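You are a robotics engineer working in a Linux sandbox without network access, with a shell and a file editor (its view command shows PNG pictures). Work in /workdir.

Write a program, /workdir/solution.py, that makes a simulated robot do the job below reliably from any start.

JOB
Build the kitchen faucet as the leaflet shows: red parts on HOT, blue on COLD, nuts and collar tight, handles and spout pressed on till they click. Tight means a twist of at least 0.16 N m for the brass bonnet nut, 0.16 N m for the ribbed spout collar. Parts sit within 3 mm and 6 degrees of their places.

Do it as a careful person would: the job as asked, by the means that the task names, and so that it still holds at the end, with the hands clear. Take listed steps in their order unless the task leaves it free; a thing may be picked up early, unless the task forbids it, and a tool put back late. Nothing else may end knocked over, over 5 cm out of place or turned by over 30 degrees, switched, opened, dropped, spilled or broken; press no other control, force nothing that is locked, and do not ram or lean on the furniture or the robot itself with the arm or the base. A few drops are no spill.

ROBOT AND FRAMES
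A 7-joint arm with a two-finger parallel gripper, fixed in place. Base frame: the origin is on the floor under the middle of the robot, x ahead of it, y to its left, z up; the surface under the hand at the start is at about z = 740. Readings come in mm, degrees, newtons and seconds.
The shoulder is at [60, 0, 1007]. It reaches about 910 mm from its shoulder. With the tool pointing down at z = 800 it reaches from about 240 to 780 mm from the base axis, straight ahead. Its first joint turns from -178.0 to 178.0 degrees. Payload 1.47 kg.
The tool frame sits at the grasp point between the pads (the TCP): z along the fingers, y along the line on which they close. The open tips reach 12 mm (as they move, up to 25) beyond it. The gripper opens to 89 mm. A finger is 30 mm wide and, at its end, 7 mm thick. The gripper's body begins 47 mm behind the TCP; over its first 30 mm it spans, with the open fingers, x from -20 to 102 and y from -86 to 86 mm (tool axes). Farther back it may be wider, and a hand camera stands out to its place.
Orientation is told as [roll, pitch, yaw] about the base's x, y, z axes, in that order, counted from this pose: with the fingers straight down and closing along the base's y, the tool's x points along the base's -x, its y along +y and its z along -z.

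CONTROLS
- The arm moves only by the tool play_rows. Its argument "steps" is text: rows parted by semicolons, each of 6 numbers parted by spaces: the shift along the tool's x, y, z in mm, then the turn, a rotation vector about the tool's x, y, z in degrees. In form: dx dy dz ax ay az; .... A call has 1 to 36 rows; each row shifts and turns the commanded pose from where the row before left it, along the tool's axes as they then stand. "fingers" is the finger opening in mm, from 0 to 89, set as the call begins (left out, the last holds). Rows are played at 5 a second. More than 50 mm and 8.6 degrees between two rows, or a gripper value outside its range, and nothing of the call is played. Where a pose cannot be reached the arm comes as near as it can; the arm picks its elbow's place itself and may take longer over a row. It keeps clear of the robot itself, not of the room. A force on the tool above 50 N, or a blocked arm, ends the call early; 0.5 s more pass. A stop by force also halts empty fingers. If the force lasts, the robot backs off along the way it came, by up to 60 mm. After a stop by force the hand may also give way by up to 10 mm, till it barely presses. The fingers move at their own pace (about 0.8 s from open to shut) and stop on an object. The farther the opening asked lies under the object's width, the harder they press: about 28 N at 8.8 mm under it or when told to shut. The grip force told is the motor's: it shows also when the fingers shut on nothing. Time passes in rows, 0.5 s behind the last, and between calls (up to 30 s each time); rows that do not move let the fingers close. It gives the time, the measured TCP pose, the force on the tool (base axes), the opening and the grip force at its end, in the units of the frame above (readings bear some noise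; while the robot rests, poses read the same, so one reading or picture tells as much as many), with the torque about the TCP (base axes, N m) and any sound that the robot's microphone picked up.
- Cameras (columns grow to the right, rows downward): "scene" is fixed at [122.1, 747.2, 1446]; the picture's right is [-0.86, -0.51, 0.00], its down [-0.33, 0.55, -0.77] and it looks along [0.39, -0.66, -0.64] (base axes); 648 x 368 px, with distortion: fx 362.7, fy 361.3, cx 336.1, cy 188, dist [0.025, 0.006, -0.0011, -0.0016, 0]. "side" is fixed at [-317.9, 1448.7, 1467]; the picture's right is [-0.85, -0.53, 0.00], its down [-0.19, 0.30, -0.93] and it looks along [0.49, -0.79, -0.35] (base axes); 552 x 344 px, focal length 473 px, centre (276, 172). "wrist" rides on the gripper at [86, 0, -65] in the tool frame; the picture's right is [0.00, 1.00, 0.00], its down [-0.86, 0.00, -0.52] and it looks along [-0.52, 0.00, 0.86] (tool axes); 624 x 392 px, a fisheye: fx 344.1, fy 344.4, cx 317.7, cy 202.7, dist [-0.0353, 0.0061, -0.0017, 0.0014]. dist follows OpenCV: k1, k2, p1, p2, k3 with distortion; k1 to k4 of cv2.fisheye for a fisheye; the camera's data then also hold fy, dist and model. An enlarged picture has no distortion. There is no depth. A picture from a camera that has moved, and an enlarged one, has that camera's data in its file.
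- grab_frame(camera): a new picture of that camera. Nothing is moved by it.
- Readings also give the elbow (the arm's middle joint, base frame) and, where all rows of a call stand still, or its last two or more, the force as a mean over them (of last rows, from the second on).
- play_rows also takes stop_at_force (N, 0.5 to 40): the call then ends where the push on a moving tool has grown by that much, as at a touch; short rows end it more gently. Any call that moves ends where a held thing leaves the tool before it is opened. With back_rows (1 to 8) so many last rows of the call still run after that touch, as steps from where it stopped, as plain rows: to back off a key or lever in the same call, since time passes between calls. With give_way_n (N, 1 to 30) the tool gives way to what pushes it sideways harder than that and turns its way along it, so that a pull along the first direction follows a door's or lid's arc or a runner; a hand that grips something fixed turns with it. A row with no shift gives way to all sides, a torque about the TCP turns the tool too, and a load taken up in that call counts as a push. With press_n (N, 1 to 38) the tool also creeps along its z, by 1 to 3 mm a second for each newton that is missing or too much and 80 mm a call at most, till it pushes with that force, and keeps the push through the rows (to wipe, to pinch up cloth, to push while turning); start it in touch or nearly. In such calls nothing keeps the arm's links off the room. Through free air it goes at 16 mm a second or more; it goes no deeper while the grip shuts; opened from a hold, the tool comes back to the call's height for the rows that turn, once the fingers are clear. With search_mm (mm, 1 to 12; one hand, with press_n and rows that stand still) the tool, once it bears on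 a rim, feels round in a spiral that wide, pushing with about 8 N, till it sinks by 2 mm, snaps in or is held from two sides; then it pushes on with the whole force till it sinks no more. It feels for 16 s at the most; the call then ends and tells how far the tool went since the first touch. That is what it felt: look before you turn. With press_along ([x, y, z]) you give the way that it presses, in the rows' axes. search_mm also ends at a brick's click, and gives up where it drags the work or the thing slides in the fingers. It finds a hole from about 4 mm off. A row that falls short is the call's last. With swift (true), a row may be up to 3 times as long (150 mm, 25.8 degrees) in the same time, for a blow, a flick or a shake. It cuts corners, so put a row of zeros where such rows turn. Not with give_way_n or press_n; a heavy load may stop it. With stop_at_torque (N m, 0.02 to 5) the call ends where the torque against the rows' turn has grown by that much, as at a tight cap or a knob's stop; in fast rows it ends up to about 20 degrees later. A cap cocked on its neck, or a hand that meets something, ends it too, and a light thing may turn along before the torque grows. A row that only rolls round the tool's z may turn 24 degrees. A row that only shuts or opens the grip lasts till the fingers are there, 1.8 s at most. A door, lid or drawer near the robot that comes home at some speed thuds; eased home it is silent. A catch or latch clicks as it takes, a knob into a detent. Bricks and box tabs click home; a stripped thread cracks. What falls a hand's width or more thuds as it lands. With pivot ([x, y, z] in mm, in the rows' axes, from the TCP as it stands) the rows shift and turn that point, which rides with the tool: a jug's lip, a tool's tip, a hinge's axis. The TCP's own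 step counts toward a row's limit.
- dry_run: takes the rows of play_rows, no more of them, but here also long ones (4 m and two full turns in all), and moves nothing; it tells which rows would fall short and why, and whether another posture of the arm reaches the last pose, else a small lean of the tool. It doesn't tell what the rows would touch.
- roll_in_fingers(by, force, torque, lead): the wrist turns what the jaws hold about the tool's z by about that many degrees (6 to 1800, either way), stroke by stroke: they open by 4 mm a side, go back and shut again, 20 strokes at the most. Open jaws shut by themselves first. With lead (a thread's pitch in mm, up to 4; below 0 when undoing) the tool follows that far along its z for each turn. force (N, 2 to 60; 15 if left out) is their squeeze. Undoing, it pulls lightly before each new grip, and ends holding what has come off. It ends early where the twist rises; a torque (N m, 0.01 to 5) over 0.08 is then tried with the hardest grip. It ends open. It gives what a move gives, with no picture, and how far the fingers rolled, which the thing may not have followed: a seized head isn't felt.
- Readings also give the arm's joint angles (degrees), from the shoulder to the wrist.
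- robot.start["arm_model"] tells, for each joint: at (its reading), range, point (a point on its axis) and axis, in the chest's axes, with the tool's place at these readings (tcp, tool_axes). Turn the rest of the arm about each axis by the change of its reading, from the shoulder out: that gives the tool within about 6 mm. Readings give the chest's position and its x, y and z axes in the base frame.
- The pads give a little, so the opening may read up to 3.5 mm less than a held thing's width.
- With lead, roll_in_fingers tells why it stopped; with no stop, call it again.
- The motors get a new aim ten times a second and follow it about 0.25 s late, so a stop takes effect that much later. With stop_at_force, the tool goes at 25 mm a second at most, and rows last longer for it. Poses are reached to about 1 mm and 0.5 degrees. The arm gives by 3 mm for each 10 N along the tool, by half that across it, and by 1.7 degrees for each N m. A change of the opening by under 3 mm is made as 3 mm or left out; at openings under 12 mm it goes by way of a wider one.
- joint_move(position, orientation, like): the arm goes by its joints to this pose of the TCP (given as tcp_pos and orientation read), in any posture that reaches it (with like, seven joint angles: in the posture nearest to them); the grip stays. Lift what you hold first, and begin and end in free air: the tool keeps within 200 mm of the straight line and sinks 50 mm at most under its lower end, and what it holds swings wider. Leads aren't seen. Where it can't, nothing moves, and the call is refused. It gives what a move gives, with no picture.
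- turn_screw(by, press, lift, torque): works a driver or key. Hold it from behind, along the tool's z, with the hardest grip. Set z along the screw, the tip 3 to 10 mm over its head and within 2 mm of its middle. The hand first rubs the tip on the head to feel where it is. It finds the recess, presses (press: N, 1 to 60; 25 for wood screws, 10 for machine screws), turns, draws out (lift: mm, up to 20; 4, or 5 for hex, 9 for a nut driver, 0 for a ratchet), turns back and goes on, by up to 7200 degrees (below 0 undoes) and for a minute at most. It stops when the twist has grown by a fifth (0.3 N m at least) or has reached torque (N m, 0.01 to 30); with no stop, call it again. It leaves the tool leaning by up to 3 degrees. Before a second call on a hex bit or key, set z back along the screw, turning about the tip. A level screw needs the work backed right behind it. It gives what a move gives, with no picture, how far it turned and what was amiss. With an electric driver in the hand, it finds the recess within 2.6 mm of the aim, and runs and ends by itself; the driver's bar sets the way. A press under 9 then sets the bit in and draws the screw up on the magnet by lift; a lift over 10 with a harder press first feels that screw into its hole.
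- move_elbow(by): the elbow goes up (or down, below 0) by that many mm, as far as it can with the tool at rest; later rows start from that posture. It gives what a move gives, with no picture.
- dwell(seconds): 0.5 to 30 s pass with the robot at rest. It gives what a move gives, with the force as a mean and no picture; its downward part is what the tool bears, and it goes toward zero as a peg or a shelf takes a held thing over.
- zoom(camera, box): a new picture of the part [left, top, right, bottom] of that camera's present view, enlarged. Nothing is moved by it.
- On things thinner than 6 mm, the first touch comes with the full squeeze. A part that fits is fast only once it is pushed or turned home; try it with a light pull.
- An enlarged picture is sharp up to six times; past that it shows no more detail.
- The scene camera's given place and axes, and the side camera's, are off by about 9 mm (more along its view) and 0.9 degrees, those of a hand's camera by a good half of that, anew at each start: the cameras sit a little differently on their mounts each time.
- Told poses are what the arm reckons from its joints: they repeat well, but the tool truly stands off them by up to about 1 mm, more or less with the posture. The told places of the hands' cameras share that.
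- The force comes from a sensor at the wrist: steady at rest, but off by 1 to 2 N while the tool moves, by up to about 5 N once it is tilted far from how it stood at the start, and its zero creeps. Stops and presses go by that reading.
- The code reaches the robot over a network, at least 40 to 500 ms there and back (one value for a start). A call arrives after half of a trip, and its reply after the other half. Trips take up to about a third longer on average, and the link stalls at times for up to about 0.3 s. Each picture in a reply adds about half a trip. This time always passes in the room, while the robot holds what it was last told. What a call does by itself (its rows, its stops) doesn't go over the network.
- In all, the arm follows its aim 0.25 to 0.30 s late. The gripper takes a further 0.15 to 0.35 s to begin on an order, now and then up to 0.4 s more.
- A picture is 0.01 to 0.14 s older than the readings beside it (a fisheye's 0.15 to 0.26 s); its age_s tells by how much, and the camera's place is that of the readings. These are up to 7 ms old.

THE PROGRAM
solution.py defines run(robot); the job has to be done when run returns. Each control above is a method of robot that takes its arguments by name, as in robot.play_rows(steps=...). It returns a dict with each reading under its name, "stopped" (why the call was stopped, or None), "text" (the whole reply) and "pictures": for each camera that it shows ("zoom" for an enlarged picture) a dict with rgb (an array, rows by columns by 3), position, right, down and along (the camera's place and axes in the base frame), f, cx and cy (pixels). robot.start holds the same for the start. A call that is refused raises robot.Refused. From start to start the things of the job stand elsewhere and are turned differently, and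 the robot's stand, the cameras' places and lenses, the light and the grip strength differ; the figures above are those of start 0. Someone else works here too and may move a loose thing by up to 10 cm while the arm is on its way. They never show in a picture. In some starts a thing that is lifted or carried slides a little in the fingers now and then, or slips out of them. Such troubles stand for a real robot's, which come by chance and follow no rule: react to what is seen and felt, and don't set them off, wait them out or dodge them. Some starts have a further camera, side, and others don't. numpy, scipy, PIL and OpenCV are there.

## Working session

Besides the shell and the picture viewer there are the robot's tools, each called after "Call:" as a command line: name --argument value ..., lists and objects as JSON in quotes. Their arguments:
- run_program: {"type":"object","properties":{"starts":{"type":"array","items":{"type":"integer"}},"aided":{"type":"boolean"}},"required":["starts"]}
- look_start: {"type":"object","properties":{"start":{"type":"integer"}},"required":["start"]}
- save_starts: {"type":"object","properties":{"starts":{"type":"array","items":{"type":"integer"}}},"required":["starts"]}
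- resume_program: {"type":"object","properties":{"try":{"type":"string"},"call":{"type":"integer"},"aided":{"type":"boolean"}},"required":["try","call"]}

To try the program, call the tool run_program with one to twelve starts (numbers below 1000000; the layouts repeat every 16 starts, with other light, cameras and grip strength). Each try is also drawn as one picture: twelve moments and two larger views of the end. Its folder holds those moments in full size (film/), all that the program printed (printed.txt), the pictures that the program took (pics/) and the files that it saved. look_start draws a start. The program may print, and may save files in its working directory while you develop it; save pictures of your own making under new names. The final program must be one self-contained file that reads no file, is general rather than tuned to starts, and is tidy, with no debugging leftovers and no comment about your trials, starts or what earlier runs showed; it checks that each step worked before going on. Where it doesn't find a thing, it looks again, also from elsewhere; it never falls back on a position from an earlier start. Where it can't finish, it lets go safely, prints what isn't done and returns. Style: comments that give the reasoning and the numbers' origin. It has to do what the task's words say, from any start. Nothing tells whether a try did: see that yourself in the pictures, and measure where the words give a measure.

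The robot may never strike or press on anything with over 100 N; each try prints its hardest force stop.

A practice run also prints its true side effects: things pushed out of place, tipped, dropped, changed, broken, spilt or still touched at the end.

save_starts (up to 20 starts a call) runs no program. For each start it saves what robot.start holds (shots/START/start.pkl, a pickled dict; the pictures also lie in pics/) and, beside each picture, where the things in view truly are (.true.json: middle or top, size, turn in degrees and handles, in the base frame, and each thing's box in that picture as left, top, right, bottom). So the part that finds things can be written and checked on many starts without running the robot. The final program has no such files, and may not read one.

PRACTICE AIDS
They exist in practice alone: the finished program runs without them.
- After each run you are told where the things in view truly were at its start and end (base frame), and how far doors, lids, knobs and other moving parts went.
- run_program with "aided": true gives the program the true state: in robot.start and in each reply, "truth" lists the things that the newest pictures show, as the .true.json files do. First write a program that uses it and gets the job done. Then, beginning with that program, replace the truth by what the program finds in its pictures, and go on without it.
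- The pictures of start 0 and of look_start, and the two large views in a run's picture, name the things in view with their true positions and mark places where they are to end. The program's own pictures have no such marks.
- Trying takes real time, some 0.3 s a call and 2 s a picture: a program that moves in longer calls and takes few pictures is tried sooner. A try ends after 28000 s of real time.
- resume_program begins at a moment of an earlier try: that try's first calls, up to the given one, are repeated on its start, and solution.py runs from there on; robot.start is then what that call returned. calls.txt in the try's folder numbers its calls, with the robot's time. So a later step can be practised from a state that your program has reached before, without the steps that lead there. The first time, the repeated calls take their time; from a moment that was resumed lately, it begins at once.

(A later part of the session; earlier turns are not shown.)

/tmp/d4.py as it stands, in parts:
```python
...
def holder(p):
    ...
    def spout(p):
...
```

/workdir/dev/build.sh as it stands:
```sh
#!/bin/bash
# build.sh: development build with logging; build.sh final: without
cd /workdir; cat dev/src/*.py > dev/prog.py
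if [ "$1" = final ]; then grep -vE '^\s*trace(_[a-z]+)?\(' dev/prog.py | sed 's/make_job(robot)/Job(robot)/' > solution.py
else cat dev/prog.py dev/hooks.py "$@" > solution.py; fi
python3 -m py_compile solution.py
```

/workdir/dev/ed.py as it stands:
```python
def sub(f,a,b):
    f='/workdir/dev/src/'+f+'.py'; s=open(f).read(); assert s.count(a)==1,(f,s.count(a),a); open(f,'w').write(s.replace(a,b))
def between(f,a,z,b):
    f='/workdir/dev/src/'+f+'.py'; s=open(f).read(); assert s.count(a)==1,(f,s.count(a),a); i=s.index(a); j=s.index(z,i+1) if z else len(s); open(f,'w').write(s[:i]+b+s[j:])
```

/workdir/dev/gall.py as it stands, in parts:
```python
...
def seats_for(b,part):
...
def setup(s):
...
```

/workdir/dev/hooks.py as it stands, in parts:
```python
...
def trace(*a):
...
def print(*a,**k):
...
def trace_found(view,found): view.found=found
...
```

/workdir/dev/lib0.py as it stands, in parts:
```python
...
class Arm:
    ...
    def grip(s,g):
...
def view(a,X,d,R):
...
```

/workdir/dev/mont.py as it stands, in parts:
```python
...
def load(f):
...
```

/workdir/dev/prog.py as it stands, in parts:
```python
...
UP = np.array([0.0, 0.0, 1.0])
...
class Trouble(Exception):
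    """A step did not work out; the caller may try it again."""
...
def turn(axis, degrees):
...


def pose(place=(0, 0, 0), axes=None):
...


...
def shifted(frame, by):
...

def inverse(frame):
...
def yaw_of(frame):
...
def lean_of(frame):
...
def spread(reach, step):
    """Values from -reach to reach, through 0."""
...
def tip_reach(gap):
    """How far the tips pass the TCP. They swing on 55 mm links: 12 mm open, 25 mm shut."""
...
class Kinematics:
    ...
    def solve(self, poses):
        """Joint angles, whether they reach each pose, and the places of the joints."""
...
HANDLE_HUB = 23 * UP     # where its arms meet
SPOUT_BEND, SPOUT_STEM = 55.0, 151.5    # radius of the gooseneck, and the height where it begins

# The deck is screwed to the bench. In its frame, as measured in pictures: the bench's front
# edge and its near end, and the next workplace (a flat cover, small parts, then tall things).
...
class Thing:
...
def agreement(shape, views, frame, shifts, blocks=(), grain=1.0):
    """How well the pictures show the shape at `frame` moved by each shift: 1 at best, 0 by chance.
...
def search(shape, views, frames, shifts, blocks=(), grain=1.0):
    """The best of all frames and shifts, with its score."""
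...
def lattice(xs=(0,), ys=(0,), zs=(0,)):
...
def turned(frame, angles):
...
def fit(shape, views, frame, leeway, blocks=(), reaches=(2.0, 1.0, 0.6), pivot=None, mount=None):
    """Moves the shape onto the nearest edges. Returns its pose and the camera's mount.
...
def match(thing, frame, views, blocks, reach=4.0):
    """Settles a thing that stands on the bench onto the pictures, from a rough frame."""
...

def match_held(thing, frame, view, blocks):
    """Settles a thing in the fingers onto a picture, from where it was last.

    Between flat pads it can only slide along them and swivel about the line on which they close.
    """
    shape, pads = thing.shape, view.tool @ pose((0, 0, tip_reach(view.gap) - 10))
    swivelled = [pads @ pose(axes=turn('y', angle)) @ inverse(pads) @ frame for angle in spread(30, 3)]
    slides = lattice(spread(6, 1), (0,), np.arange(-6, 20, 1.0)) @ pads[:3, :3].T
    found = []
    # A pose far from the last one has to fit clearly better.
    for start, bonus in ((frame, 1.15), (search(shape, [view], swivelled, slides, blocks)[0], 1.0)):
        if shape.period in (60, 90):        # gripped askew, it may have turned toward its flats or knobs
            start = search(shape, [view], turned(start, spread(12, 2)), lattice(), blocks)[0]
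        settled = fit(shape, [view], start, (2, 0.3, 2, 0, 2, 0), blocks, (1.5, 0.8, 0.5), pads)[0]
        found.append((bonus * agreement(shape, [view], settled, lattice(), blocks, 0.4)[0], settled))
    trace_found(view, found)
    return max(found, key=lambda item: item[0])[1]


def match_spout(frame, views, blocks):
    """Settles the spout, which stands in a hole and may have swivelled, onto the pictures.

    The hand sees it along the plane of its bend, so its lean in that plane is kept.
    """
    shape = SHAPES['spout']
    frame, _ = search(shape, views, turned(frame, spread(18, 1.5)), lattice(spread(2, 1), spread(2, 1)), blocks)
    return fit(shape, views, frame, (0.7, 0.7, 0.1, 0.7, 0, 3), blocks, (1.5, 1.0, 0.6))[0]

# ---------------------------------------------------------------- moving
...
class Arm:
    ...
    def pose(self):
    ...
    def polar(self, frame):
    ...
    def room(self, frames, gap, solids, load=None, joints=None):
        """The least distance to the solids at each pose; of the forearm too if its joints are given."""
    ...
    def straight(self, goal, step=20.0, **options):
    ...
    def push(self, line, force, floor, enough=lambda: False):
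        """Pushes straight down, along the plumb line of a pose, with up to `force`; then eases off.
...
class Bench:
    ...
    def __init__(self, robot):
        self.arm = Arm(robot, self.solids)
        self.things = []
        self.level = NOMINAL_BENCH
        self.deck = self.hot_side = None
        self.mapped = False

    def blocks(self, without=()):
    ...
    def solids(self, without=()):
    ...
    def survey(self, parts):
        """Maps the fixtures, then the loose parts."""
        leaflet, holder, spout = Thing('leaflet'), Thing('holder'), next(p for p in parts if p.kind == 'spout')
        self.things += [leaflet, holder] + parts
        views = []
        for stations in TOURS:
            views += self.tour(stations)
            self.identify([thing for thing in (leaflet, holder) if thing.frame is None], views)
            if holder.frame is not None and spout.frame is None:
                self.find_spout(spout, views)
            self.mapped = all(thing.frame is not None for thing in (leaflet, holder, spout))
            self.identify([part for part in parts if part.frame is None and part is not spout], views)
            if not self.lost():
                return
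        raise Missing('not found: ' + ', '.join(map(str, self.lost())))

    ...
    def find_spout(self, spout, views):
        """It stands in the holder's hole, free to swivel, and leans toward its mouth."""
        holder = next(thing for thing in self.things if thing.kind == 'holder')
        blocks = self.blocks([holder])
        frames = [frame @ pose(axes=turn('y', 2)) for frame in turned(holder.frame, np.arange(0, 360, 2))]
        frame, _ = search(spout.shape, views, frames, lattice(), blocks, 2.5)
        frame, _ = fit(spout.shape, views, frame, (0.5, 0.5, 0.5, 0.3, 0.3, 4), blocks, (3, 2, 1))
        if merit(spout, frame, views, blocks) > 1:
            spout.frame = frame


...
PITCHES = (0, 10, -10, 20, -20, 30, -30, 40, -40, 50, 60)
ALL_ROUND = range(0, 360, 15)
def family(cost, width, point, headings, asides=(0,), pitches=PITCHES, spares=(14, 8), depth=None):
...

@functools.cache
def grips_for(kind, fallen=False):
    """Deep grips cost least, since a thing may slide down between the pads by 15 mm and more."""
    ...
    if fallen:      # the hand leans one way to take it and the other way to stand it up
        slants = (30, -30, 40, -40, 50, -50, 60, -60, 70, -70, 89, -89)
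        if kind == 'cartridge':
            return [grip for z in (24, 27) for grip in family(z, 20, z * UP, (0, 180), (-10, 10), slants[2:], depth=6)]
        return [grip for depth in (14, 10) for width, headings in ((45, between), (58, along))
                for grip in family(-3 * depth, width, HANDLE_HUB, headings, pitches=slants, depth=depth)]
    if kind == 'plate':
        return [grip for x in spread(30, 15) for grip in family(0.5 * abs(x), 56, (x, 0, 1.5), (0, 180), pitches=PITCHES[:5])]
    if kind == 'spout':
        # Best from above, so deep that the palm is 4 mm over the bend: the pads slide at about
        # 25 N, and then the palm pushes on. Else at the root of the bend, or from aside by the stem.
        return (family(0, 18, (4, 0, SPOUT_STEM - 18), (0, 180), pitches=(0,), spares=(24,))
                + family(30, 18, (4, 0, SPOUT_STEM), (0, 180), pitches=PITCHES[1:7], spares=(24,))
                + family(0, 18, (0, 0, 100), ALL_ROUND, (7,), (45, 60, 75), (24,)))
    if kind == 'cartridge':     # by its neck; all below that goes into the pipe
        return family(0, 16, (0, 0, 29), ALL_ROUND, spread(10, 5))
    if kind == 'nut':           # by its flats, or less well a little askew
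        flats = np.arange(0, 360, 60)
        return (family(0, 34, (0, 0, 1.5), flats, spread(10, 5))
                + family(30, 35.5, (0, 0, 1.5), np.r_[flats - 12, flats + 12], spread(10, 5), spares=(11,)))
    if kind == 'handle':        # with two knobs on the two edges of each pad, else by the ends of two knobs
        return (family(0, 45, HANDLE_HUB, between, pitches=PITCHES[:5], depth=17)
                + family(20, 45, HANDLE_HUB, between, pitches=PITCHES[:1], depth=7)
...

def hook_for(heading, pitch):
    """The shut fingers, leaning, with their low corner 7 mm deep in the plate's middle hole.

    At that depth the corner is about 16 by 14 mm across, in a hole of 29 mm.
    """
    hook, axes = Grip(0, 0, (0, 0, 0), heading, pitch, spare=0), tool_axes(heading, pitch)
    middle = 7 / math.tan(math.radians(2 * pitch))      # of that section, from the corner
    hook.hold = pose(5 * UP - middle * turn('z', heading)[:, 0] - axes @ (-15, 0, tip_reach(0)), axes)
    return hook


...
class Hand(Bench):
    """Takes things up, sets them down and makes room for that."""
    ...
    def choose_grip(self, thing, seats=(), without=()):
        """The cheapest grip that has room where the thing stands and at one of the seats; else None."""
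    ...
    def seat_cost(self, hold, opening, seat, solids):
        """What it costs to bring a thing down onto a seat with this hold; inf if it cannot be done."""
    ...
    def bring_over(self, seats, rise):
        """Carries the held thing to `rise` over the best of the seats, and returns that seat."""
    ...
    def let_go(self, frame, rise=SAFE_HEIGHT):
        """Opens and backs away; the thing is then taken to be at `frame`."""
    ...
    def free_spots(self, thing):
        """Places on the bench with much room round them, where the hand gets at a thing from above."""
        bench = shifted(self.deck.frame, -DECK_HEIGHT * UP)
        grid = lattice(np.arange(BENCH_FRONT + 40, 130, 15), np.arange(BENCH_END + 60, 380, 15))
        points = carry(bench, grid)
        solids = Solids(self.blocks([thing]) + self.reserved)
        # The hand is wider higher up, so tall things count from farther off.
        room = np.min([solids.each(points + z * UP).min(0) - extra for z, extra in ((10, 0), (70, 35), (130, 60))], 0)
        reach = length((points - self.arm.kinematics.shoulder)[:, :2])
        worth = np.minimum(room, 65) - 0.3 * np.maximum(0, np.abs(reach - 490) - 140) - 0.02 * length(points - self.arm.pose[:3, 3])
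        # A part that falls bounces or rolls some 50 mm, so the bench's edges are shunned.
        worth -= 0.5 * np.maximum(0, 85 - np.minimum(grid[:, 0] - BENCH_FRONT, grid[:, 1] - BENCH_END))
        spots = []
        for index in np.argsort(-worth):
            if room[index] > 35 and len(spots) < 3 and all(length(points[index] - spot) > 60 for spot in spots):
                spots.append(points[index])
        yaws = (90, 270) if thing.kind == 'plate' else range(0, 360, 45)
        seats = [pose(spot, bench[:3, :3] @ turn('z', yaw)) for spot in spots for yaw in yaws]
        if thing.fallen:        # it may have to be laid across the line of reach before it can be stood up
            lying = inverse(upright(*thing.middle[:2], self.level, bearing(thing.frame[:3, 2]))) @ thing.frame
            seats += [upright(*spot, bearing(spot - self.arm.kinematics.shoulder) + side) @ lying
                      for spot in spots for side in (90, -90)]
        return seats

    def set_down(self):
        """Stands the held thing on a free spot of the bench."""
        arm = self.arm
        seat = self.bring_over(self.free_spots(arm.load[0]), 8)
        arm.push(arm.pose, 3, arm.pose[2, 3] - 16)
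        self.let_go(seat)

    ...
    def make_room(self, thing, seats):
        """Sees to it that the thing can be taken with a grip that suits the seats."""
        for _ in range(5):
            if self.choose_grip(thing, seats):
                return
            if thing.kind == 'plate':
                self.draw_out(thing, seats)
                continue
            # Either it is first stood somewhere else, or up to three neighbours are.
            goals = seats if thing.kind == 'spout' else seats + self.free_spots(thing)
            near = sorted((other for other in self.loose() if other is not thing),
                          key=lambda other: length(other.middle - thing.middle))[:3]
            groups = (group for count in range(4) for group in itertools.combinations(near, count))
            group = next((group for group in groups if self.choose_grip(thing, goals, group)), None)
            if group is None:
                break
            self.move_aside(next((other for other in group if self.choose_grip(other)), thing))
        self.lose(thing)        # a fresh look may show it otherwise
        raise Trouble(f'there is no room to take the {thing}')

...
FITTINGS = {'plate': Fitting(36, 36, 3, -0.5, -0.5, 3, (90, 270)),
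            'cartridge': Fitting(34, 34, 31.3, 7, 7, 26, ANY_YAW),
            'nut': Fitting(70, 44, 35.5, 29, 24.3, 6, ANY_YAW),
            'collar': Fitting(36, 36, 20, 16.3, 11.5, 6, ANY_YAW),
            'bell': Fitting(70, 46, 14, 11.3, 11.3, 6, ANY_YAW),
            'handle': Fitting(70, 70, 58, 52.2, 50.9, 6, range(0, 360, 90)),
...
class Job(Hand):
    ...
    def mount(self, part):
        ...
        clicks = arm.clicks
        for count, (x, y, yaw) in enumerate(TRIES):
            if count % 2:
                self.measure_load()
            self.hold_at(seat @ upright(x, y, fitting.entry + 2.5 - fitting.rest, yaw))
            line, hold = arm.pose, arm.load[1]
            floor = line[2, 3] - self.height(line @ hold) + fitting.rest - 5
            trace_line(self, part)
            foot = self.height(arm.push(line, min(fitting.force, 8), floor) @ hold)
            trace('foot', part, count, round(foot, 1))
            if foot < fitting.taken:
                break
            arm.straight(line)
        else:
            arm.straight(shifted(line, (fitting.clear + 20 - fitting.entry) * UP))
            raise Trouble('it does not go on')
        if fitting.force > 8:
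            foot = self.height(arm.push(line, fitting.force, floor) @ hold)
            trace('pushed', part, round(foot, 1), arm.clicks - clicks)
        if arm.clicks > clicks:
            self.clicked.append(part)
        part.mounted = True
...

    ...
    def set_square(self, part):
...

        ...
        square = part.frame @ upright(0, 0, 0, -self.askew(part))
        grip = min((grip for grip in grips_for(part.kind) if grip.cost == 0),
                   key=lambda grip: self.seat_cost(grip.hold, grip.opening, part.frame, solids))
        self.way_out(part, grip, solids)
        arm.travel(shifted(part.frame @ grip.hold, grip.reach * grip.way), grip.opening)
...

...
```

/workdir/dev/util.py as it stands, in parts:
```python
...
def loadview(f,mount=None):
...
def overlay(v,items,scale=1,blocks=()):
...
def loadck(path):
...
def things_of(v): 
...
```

View /tmp/b.png

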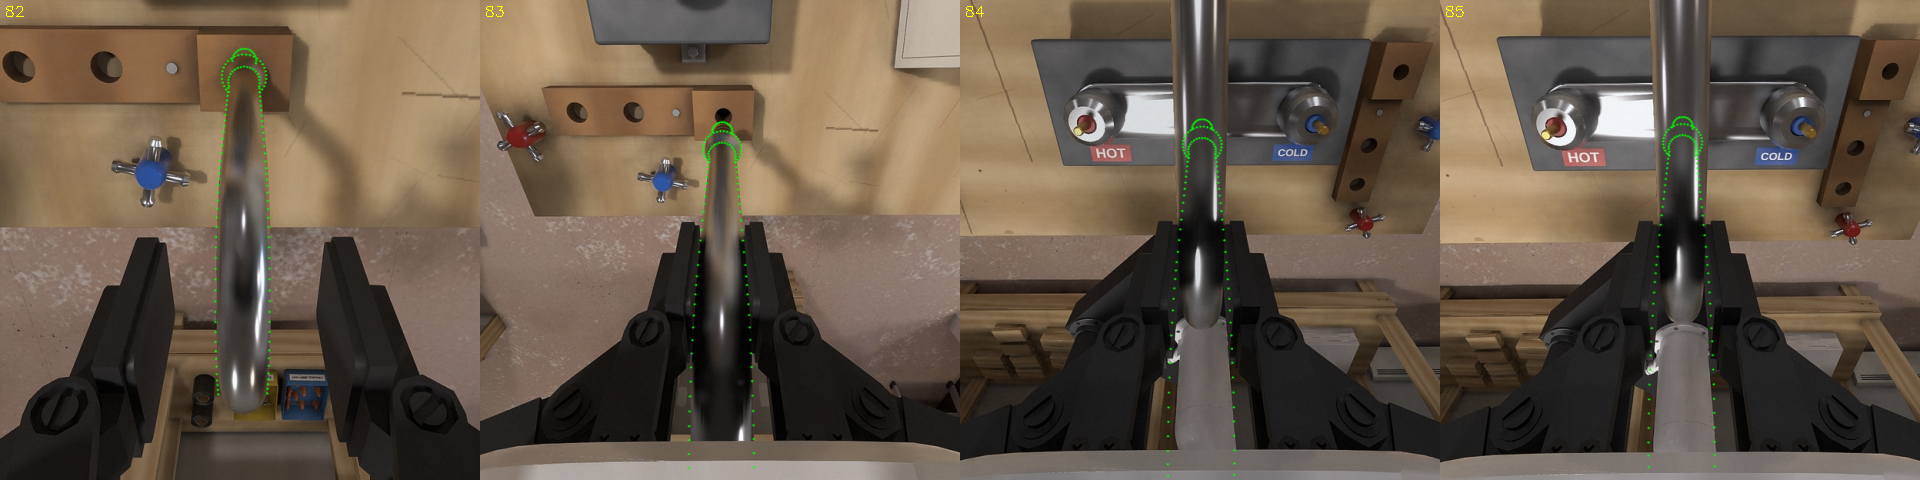

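View /tmp/a.png

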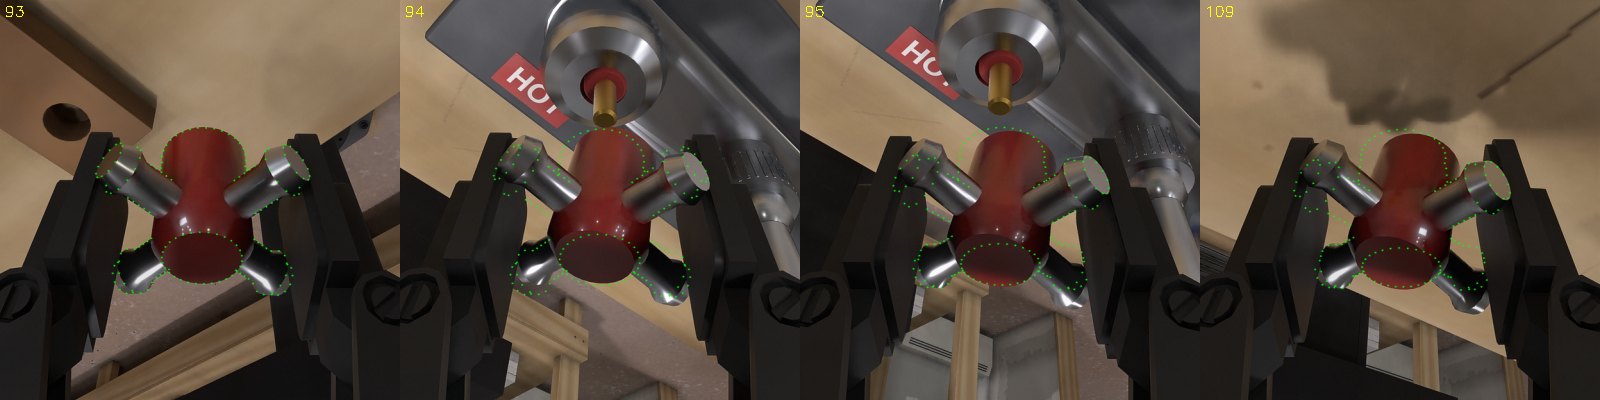

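```bash
cd /workdir/dev && cat > x.py <<'EOF'
from ed import *
between('45_finding',"def match_held","def match_spout",'''def match_held(thing, frame, view, blocks):
    """Settles a thing in the fingers onto a picture, from where it was last.

    Between flat pads it can only slide along them and swivel about the line on which they close.
    A handle, which is held by its round knobs, can also roll.
    """
    shape, pads = thing.shape, view.tool @ pose((0, 0, tip_reach(view.gap) - 10))
    slides = lattice(spread(6, 1), (0,), np.arange(-6, 20, 1.0)) @ pads[:3, :3].T

    def swung(axis, angles):
        frames = [pads @ pose(axes=turn(axis, angle)) @ inverse(pads) @ frame for angle in angles]
        return search(shape, [view], frames, slides, blocks)[0]

    # A pose far from the last one has to fit clearly better.
    starts = [(frame, 1.15, 0), (swung('y', spread(75 if thing.kind == 'spout' else 30, 3)), 1.0, 0)]
    if thing.kind == 'handle':
        starts.append((swung('x', spread(21, 3)), 0.9, 5))
    found = []
    for start, bonus, roll in starts:
        if shape.period in (60, 90):        # gripped askew, it may have turned toward its flats or knobs
            start = search(shape, [view], turned(start, spread(12, 2)), lattice(), blocks)[0]
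        settled = fit(shape, [view], start, (2, 0.3 + roll / 3, 2, roll, 2, roll), blocks, (1.5, 0.8, 0.5), pads)[0]
        found.append((bonus * agreement(shape, [view], settled, lattice(), blocks, 0.4)[0], settled))
    trace_found(view, found)
    return max(found, key=lambda item: item[0])[1]


''')
sub('45_finding',"(0.7, 0.7, 0.1, 0.7, 0, 3)","(0.7, 0.7, 0, 0.7, 0, 3)")
EOF
python3 x.py; cd ..; dev/build.sh; cd dev; cat > y.py <<'EOF'
from util import *
import sys
run=sys.argv[1]; ims=[]
hold=None
for n in map(int,sys.argv[2:]):
    v=loadview(f'../runs/{run}/view{n:03d}.pkl'); k,c,h=v.extra['load']; t=Thing(k,None,c)
    if hold is None: hold=h
    B=[b for o in things_of(v) if (o.kind,o.colour)!=(k,c) for b in o.blocks]
    t0=time.time(); was=v.tool@hold; f=match_held(t,was,v,B); pads=v.tool@pose((0,0,tip_reach(v.gap)-10)); move=inverse(pads)@f@inverse(was)@pads
    print(n,np.array([x[0] for x in v.found]),move[:3,3],Rotation.from_matrix(move[:3,:3]).as_rotvec(degrees=True),round(time.time()-t0,1),v.gap)
    hold=inverse(v.tool)@f; ims.append(cv2.resize(overlay(v,[(t.shape,f)]),(400,400)))
cv2.imwrite('/tmp/a.png',np.hstack(ims[:4])[...,::-1])
EOF
cp y.py inhand.py; python3 inhand.py 036_start69 83 84 85;  python3 inhand.py 036_start77 93 94 95 96 100 109 
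```

```text
83 [0.64 0.53] [1.85 0.26 5.44] [ 0.   -2.04 -0.  ] 0.9 18.8
84 [0.2  0.39] [ 5.89 -0.07 13.06] [-0.  68.6  0. ] 0.9 18.8
85 [0.46 0.  ] [0.75 0.03 1.48] [0.   2.18 0.  ] 0.7 18.8
93 [0.75 0.65 0.59] [-0.03 -0.01  0.06] [0.   0.36 0.  ] 1.0 44.9
94 [0.28 0.3  0.56] [0.37 1.3  0.21] [-8.66 -0.3  -0.04] 0.9 44.0
95 [0.68 0.59 0.53] [-0.03  0.04 -0.09] [-0.   -0.06 -0.  ] 1.0 44.0
96 [0.66 0.57 0.51] [ 0.03 -0.1  -0.09] [ 0.   -0.01 -0.  ] 1.0 44.0
100 [0.59 0.51 0.5 ] [-0.06  0.02 -0.12] [0.   0.16 0.  ] 1.1 44.0
109 [0.52 0.45 0.6 ] [ 0.13  0.23 -0.31] [-2.2  -0.07  0.11] 1.1 43.5
```

```bash
cd /workdir && python3 - <<'EOF'
import glob,re,collections
D=collections.defaultdict(list)
for f in glob.glob('runs/036_start*/log.txt')+glob.glob('runs/030_start*/log.txt'):
    for l in open(f):
        m=re.match(r'(foot|pushed|pressed) (?:red |blue )?(\w+) (\S+) (\S+)',l)
        if m: D[m[1],m[2]].append((float(m[4]),int(m[3])) if m[1]=='foot' else (float(m[3]),int(m[4])))
for k,v in sorted(D.items()):
    print(k,len(v),'min',min(v)[0],'median',sorted(v)[len(v)//2][0],'max',max(v)[0],'tries>0' if k[0]=='foot' else 'clicks',sum(b>0 for a,b in v))
EOF
grep -h "in hand" runs/036_start*/log.txt | python3 -c "
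import sys,re,numpy as np
n=0
for l in sys.stdin:
    a=[np.array(x.split(),float) for x in re.findall(r'\[([^\]]*)\]',l)]; n+=1
    if np.linalg.norm(a[1])>2.5 or np.linalg.norm(a[2])>3 or a[0].max()<0.28: print(l.rstrip()[:120])
print(n)"
```

```text
('foot', 'bell') 30 min 11.0 median 11.5 max 12.8 tries>0 0
('foot', 'cartridge') 32 min 25.1 median 28.8 max 30.3 tries>0 0
('foot', 'collar') 15 min 16.1 median 16.7 max 17.8 tries>0 0
('foot', 'handle') 52 min 51.8 median 60.6 max 70.8 tries>0 24
('foot', 'nut') 35 min 27.9 median 29.8 max 38.9 tries>0 3
('foot', 'plate') 17 min -1.1 median -0.5 max 0.8 tries>0 0
('foot', 'spout') 16 min 2.9 median 9.2 max 22.1 tries>0 1
('pressed', 'cartridge') 6 min 7.4 median 8.1 max 10.1 clicks 0
('pressed', 'handle') 26 min 50.4 median 51.1 max 53.1 clicks 26
('pushed', 'cartridge') 32 min 2.7 median 4.6 max 8.7 clicks 0
  in hand spout 91 1.82 [0.56 0.51] [ 2.79  0.24 -2.03] [ 0.   -1.05  0.  ]
  in hand red handle 98 2.2 [0.29 0.41] [-1.74  0.5  -0.05] [ 0.   24.11  0.  ]
  in hand nut 54 1.52 [0.2  0.81] [-0.41 -0.    3.43] [-0.   -0.14 -0.  ]
  in hand spout 78 1.71 [0.49 0.45] [ 3.48  0.39 -2.82] [-0.   -1.65  0.  ]
  in hand nut 60 1.7 [0.91 0.8 ] [ 1.17 -1.09  2.17] [-2.78 -7.8   2.88]
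  in hand nut 61 1.64 [0.93 0.81] [-0.51  0.18 -1.01] [ 1.39  7.64 -1.44]
  in hand spout 91 1.95 [0.64 0.55] [2.09 0.03 3.08] [ 0.   -1.39 -0.  ]
  in hand nut 58 1.43 [0.23 0.77] [-0.33 -0.01  4.08] [-0.05  0.12  2.  ]
  in hand spout 83 2.08 [0.64 0.53] [1.85 0.26 5.44] [ 0.   -2.04 -0.  ]
  in hand spout 84 0.97 [0.21 0.18] [ 0.74 -0.13  1.94] [-0.   -0.24  0.  ]
  in hand spout 85 1.2 [0.19 0.22] [ 0.25 -0.2  21.81] [ -0.   -27.14   0.  ]
  in hand nut 48 1.48 [0.89 0.78] [-2.31 -0.13  2.05] [ 1.01  0.06 -1.72]
  in hand spout 84 2.03 [0.67 0.6 ] [1.38 0.18 3.9 ] [-0.   -1.63  0.  ]
  in hand spout 88 2.12 [0.68 0.57] [ 2.82 -0.17  1.4 ] [-0.  -1.8  0. ]
  in hand blue cartridge 45 2.9 [0.41 0.71] [ 4.09 -0.08 16.45] [-0.   -0.11 -0.  ]
  in hand spout 87 2.14 [0.67 0.58] [ 2.67 -0.09  4.41] [ 0.   -2.36 -0.  ]
  in hand spout 86 2.0 [0.62 0.56] [2.57 0.08 0.08] [-0.   -1.43 -0.  ]
  in hand red handle 94 1.42 [0.28 0.3 ] [0.47 0.18 0.77] [-0.    7.24  0.  ]
  in hand nut 60 1.28 [0.1  0.74] [-0.11  0.17  5.04] [-0.02 -0.16  2.  ]
  in hand spout 94 2.04 [0.66 0.58] [ 2.22 -0.18  4.56] [ 0.   -1.75  0.  ]
  in hand red handle 100 3.03 [0.12 0.72] [-0.4  -0.06 14.2 ] [ 0.   -0.33  0.  ]
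  in hand blue handle 110 2.79 [0.26 0.63] [-2.11  0.04  4.94] [-0.    0.22 -0.  ]
248
```

```bash
cd /workdir/dev && cat > x.py <<'EOF'
from ed import *
between('70_grips',"    if kind == 'spout':\n","    if kind == 'cartridge':     # by its neck",'''    if kind == 'spout':
        # Best by its bend, over its centre of mass: held by the stem, it swings far round if it slips.
        return (family(0, 18, SPOUT_BALANCE, (0, 180), pitches=PITCHES[:7], spares=(24,), depth=26)
                + family(70, 18, (4, 0, SPOUT_STEM), (0, 180), pitches=PITCHES[:7], spares=(24,))
                + family(40, 18, (0, 0, 100), ALL_ROUND, (7,), (45, 60, 75), (24,)))
''')
sub('70_grips',"def hook_for(",'''def grips_on_pipe(kind):
    """For turning and pushing a handle or the spout: from straight above, over its axis.

    The spout is taken so deep that the palm is 4 mm over its bend. The pads slide at about
    25 N, and then the palm pushes on.
    """
    if kind == 'spout':
        return family(0, 18, (4, 0, SPOUT_STEM - 18), (0, 180), pitches=(0,), spares=(24,))
    return [grip for grip in grips_for(kind) if grip.cost == 0]


def hook_for(''')
sub('90_job',"""        grip = min((grip for grip in grips_for(part.kind) if grip.cost == 0),
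                   key=lambda grip: self.seat_cost(grip.hold, grip.opening, part.frame, solids))
""","""        grip = min(grips_on_pipe(part.kind), key=lambda grip: self.seat_cost(grip.hold, grip.opening, part.frame, solids))
""")
sub('30_shapes',"# radius of the gooseneck, and the height where it begins\n","# radius of the gooseneck, and the height where it begins\nSPOUT_BALANCE = np.array([36, 0, 203.1])    # in the gooseneck, over the centre of mass\n")
sub('90_job',"""            if foot < fitting.taken:
                break
            arm.straight(line)
        else:
            arm.straight(shifted(line, (fitting.clear + 20 - fitting.entry) * UP))
            raise Trouble('it does not go on')
""","""            if foot < fitting.taken:
                break
            arm.straight(line)
        if not fitting.rest - 4 < foot < fitting.taken:     # lower than its rest, it has missed the pipe
            arm.straight(shifted(line, (fitting.clear + 20 - fitting.entry) * UP))
            raise Trouble('it does not go on')
""")
# the spout is put back into its holder
sub('80_hand','''        """Places on the bench with much room round them, where the hand gets at a thing from above."""
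''','''        """Places on the bench with much room round them, where the hand gets at a thing from above.

        The spout stands only in its holder.
        """
        if thing.kind == 'spout':
            return turned(shifted(self.holder.frame, SPOUT_FOOT * UP), (-90, 0, 90, 180))
''')
between('80_hand',"        seat = self.bring_over(self.free_spots(arm.load[0]), 8)","        self.let_go(seat)",'''        rise = 40 if arm.load[0].kind == 'spout' else 8
        seat = self.bring_over(self.free_spots(arm.load[0]), rise)
        arm.push(arm.pose, 3, arm.pose[2, 3] - rise - 8)
''')
sub('80_hand',"goals = seats if thing.kind == 'spout' else seats + self.free_spots(thing)","goals = seats + ([] if thing.kind == 'spout' else self.free_spots(thing))")
sub('60_bench',"        self.deck = self.hot_side = None\n","        self.deck = self.hot_side = None\n        self.holder = Thing('holder')\n")
sub('60_bench',"leaflet, holder, spout = Thing('leaflet'), Thing('holder'), next(","leaflet, holder, spout = Thing('leaflet'), self.holder, next(")
sub('60_bench',"""        holder = next(thing for thing in self.things if thing.kind == 'holder')
        blocks = self.blocks([holder])
        frames = [frame @ pose(axes=turn('y', 2)) for frame in turned(holder.frame, np.arange(0, 360, 2))]
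""","""        blocks = self.blocks([self.holder])
        frames = [frame @ pose(axes=turn('y', 2)) for frame in turned(self.holder.frame, np.arange(0, 360, 2))]
""")
EOF
python3 x.py; grep -n "SPOUT_FOOT" src/*; cat > y.py <<'EOF'
from util import *
for s in (64,67,70,76,77,78,65,69,72,73):
    b=loadck(f'../runs/036_start{s}/ck_survey.pkl'); h=[t for t in b.things if t.kind=='holder'][0]; p=[t for t in b.things if t.kind=='spout'][0]
    r=inverse(h.frame)@p.frame; print(s,r[:3,3],round(yaw_of(r),1),round(lean_of(r),1))
EOF
python3 y.py; grep -h "close spout" ../runs/036*/log.txt | head -24
```

```text
src/80_hand.py:236:            return turned(shifted(self.holder.frame, SPOUT_FOOT * UP), (-90, 0, 90, 180))
64 [-1.23 -0.13 -1.02] -89.5 1.7
67 [-0.62 -0.93 -1.53] -89.7 1.3
70 [ 0.05  0.05 -0.29] -89.7 1.8
76 [-0.39  1.36  0.7 ] -89.9 2.3
77 [-0.11  0.16 -0.09] -89.1 2.1
78 [-0.2   1.42  1.18] -89.9 2.2
65 [-1.32  0.45 -0.78] -88.9 1.9
69 [-0.63  1.23  0.3 ] -88.5 2.4
72 [-0.34  0.55  0.36] -89.8 2.0
73 [0.11 1.48 0.38] -89.5 2.3
close spout 90 2.32 [-0.24  0.42 -0.02] 1.0
close spout 77 2.46 [0.52 0.48 0.02] 0.2
close spout 88 2.54 [-2.36 -0.09  4.67] 0.4
close spout 90 2.53 [-0.02 -0.14  0.01] 0.0
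close spout 80 2.31 [-1.52  0.17  5.59] 1.4
close spout 82 2.27 [-0.01  0.18 -0.  ] 0.3
close spout 81 2.4 [-1.83 -0.19  4.43] 0.5
close spout 83 2.32 [-0.36  0.16 -0.05] 0.0
close spout 89 2.58 [-1.3  -0.04  3.37] 0.2
close spout 91 2.56 [-0.12 -0.47 -0.01] 0.1
close spout 87 2.33 [ 0.69 -0.19  0.01] 1.0
close spout 84 2.6 [-1.31  0.46  3.6 ] 0.3
close spout 86 2.49 [0.05 0.05 0.02] 0.0
close spout 85 2.21 [-0.6  -0.57 -0.02] 0.7
close spout 91 2.47 [-1.19 -0.51  3.43] 0.2
close spout 93 2.34 [0.04 0.04 0.02] 0.1
```

```bash
cd /workdir/dev && cat > x.py <<'EOF'
from ed import *
sub('80_hand',"turned(shifted(self.holder.frame, SPOUT_FOOT * UP), (-90, 0, 90, 180))","turned(self.holder.frame, (-90, 0, 90, 180))")
sub('90_job',"arm.push(line, min(fitting.force, 8), floor) @ hold","arm.push(line, min(fitting.force, 8), floor - 5) @ hold")
sub('90_job',"if not fitting.rest - 4 < foot < fitting.taken:     # lower than its rest, it has missed the pipe","if not fitting.rest - 9 < foot < fitting.taken:     # far under its rest, it has missed the pipe")
sub('80_hand',"goals = seats + ([] if thing.kind == 'spout' else self.free_spots(thing))","goals = seats if thing.kind == 'spout' else seats + self.free_spots(thing)")
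sub('60_bench',"""frames = [frame @ pose(axes=turn('y', 2)) for frame in turned(self.holder.frame, np.arange(0, 360, 2))]
        frame, _ = search(spout.shape, views, frames, lattice(), blocks, 2.5)
        frame, _ = fit(spout.shape, views, frame, (0.5, 0.5, 0.5, 0.3, 0.3, 4)""","""frames = [frame @ pose(axes=turn('y', 2)) for frame in turned(self.holder.frame, np.arange(0, 360, 2))]
        frame, _ = search(spout.shape, views, frames, lattice(), blocks, 2.5)
        frame, _ = fit(spout.shape, views, frame, (0.5, 0.5, 0, 0.3, 0.3, 4)""")
EOF
python3 x.py; cd ..; dev/build.sh; cd dev; cat > y.py <<'EOF'
from gall import *
for s in map(int,sys.argv[1:]):
    b,order=setup(s); b.holder=[t for t in b.things if t.kind=='holder'][0]
    for t in order:
        if t.kind=='spout':
            g=b.choose_grip(t,seats_for(b,t)); print(s,g and (g.cost,g.pitch,np.round(g.hold[:3,0],1),np.round(b.arm.polar(t.frame@g.hold))),flush=True)
        f=FITTINGS[t.kind]; t.frame=b.seat(t,f.home,f.yaws[0]); t.mounted=True
EOF
python3 y.py 0 1 2 3 4 5 6 7 8 9 10 11 12 13 14 15
```

```text
0 (0, 0, array([-1.,  0.,  0.]), array([522., -17., 941., 108.,   1.,  -1.]))
1 (0, 0, array([-1.,  0.,  0.]), array([476., -19., 941., 109.,   1.,  -0.]))
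2 (0, 0, array([-1.,  0.,  0.]), array([543.,  27., 942., 108.,   2.,  -0.]))
3 (0, 0, array([-1.,  0.,  0.]), array([650., -63., 941., 109.,   2.,  -1.]))
4 (0, 0, array([-1.,  0.,  0.]), array([528.,  33., 941., 103.,   2.,  -0.]))
5 (0, 0, array([-1.,  0.,  0.]), array([582.,  18., 941., 118.,   2.,  -0.]))
6 (0, 0, array([-1.,  0.,  0.]), array([639.,  30., 941., 105.,   2.,  -0.]))
7 (0, 0, array([-1.,  0.,  0.]), array([561., -27., 942., 118.,   1.,  -0.]))
8 (0, 0, array([-1.,  0.,  0.]), array([626.,  20., 943., 116.,   3.,  -1.]))
9 (0, 0, array([-1.,  0.,  0.]), array([592.,  29., 942., 106.,   2.,  -0.]))
10 (90, -20, array([-0.9,  0. , -0.3]), array([707.,   2., 921., 133., -18.,  -0.]))
11 (0, 0, array([-1.,  0.,  0.]), array([510., -12., 941., 102.,   2.,  -0.]))
12 (0, 0, array([-1.,  0.,  0.]), array([591.,  29., 941., 107.,   2.,  -0.]))
13 (0, 0, array([-1.,  0.,  0.]), array([636., -19., 943., 110.,   3.,  -1.]))
14 (10, -10, array([-1. ,  0. , -0.2]), array([672.,  22., 942., 114.,  -7.,  -1.]))
15 (0, 0, array([-1.,  0.,  0.]), array([630., -29., 942., 120.,   3.,  -0.]))
```

```bash
cd /workdir/dev && sed -i 's/SPOUT_BALANCE, (0, 180), pitches=PITCHES\[:7\]/SPOUT_BALANCE, (0, 180), pitches=PITCHES[:9]/' src/70_grips.py && cd .. && dev/build.sh && cd dev && python3 y.py 10 14; cat > x.py <<'EOF'
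from gall import *
b,order=setup(10); t=[t for t in order if t.kind=='spout'][0]; a=b.arm
for pt,name in ((SPOUT_BALANCE,'bal'),(np.array([20,0,193.9]),'20')):
  for p in (-20,-30,-40,-50):
    g=family(0,18,pt,(180,),pitches=(p,),spares=(24,),depth=26)[0]; T=t.frame@g.hold
    F=[shifted(T,z*UP) for z in (0,45,60,75)]; q,ok,_=a.kinematics.solve(F); print(name,p,ok,q[:,3],a.room([T],42,b.solids([t])), [round(float(b.seat_cost(g.hold,42,s,b.solids([t])))) if np.isfinite(b.seat_cost(g.hold,42,s,b.solids([t]))) else None for s in seats_for(b,t)])
EOF
python3 x.py
```

```text
10 (90, -20, array([-0.9,  0. , -0.3]), array([707.,   2., 921., 133., -18.,  -0.]))
14 (10, -10, array([-1. ,  0. , -0.2]), array([672.,  22., 942., 114.,  -7.,  -1.]))
bal -20 [ True  True  True False] [54.55 45.05 40.08 33.  ] [115.17] [1]
bal -30 [ True  True  True  True] [68.61 63.32 61.04 58.42] [95.24] [None]
bal -40 [ True  True  True  True] [77.31 73.88 72.38 70.67] [75.99] [None]
bal -50 [ True  True  True  True] [82.69 80.58 79.58 78.43] [58.67] [None]
20 -20 [ True  True  True  True] [61.63 54.54 51.35 47.51] [102.42] [1]
20 -30 [ True  True  True  True] [73.45 68.89 66.95 64.76] [82.52] [None]
20 -40 [ True  True  True  True] [81.04 78.03 76.69 75.18] [62.88] [None]
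20 -50 [ True  True  True  True] [85.78 83.95 83.06 82.03] [44.62] [None]
```

```bash
cd /workdir/dev && cat > x.py <<'EOF'
from ed import *
sub('70_grips',"""        return (family(0, 18, SPOUT_BALANCE, (0, 180), pitches=PITCHES[:9], spares=(24,), depth=26)
""","""        return (family(0, 18, on_gooseneck(36), (0, 180), pitches=PITCHES[:7], spares=(24,), depth=26)
                + family(15, 18, on_gooseneck(24), (0, 180), pitches=PITCHES[:7], spares=(24,), depth=26)
""")
sub('70_grips',"# Best by its bend, over its centre of mass: held by the stem, it swings far round if it slips.","# Best by its bend, over its centre of mass at x = 36: held by the stem, it swings far round if it slips.")
sub('70_grips',"@functools.cache\ndef grips_for",'''def on_gooseneck(x):
    return np.array([x, 0, SPOUT_STEM + math.sqrt(x * (2 * SPOUT_BEND - x))])


@functools.cache
def grips_for''')
sub('30_shapes',"SPOUT_BALANCE = np.array([36, 0, 203.1])    # in the gooseneck, over the centre of mass\n","")
EOF
python3 x.py; cat >> hooks.py <<'EOF'
_grasp=Hand.grasp; _ml=Hand.measure_load; _W=[None]
def _grasp2(self,thing,grip):
    _W[0]=(self.arm.force,np.array(self.arm.reading['moment'])); _grasp(self,thing,grip)
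def _ml2(self):
    r=_ml(self); a=self.arm
    if a.load and a.load[0].kind=='spout' and _W[0]:
        R=(a.pose@a.load[1])[:3,:3]; trace('  weight',R.T@(a.force-_W[0][0]),1000*R.T@(a.reading['moment']-_W[0][1]),'tcp',inverse(a.load[1])[:3,3]); _W[0]=None
    return r
Hand.grasp=_grasp2; Hand.measure_load=_ml2
EOF
cd ..; dev/build.sh; cd dev; python3 y.py 10 14
```

```text
10 (35, -20, array([-0.9,  0. , -0.3]), array([723.,   1., 936., 134., -18.,  -0.]))
14 (10, -10, array([-1. ,  0. , -0.2]), array([672.,  22., 942., 114.,  -7.,  -1.]))
```

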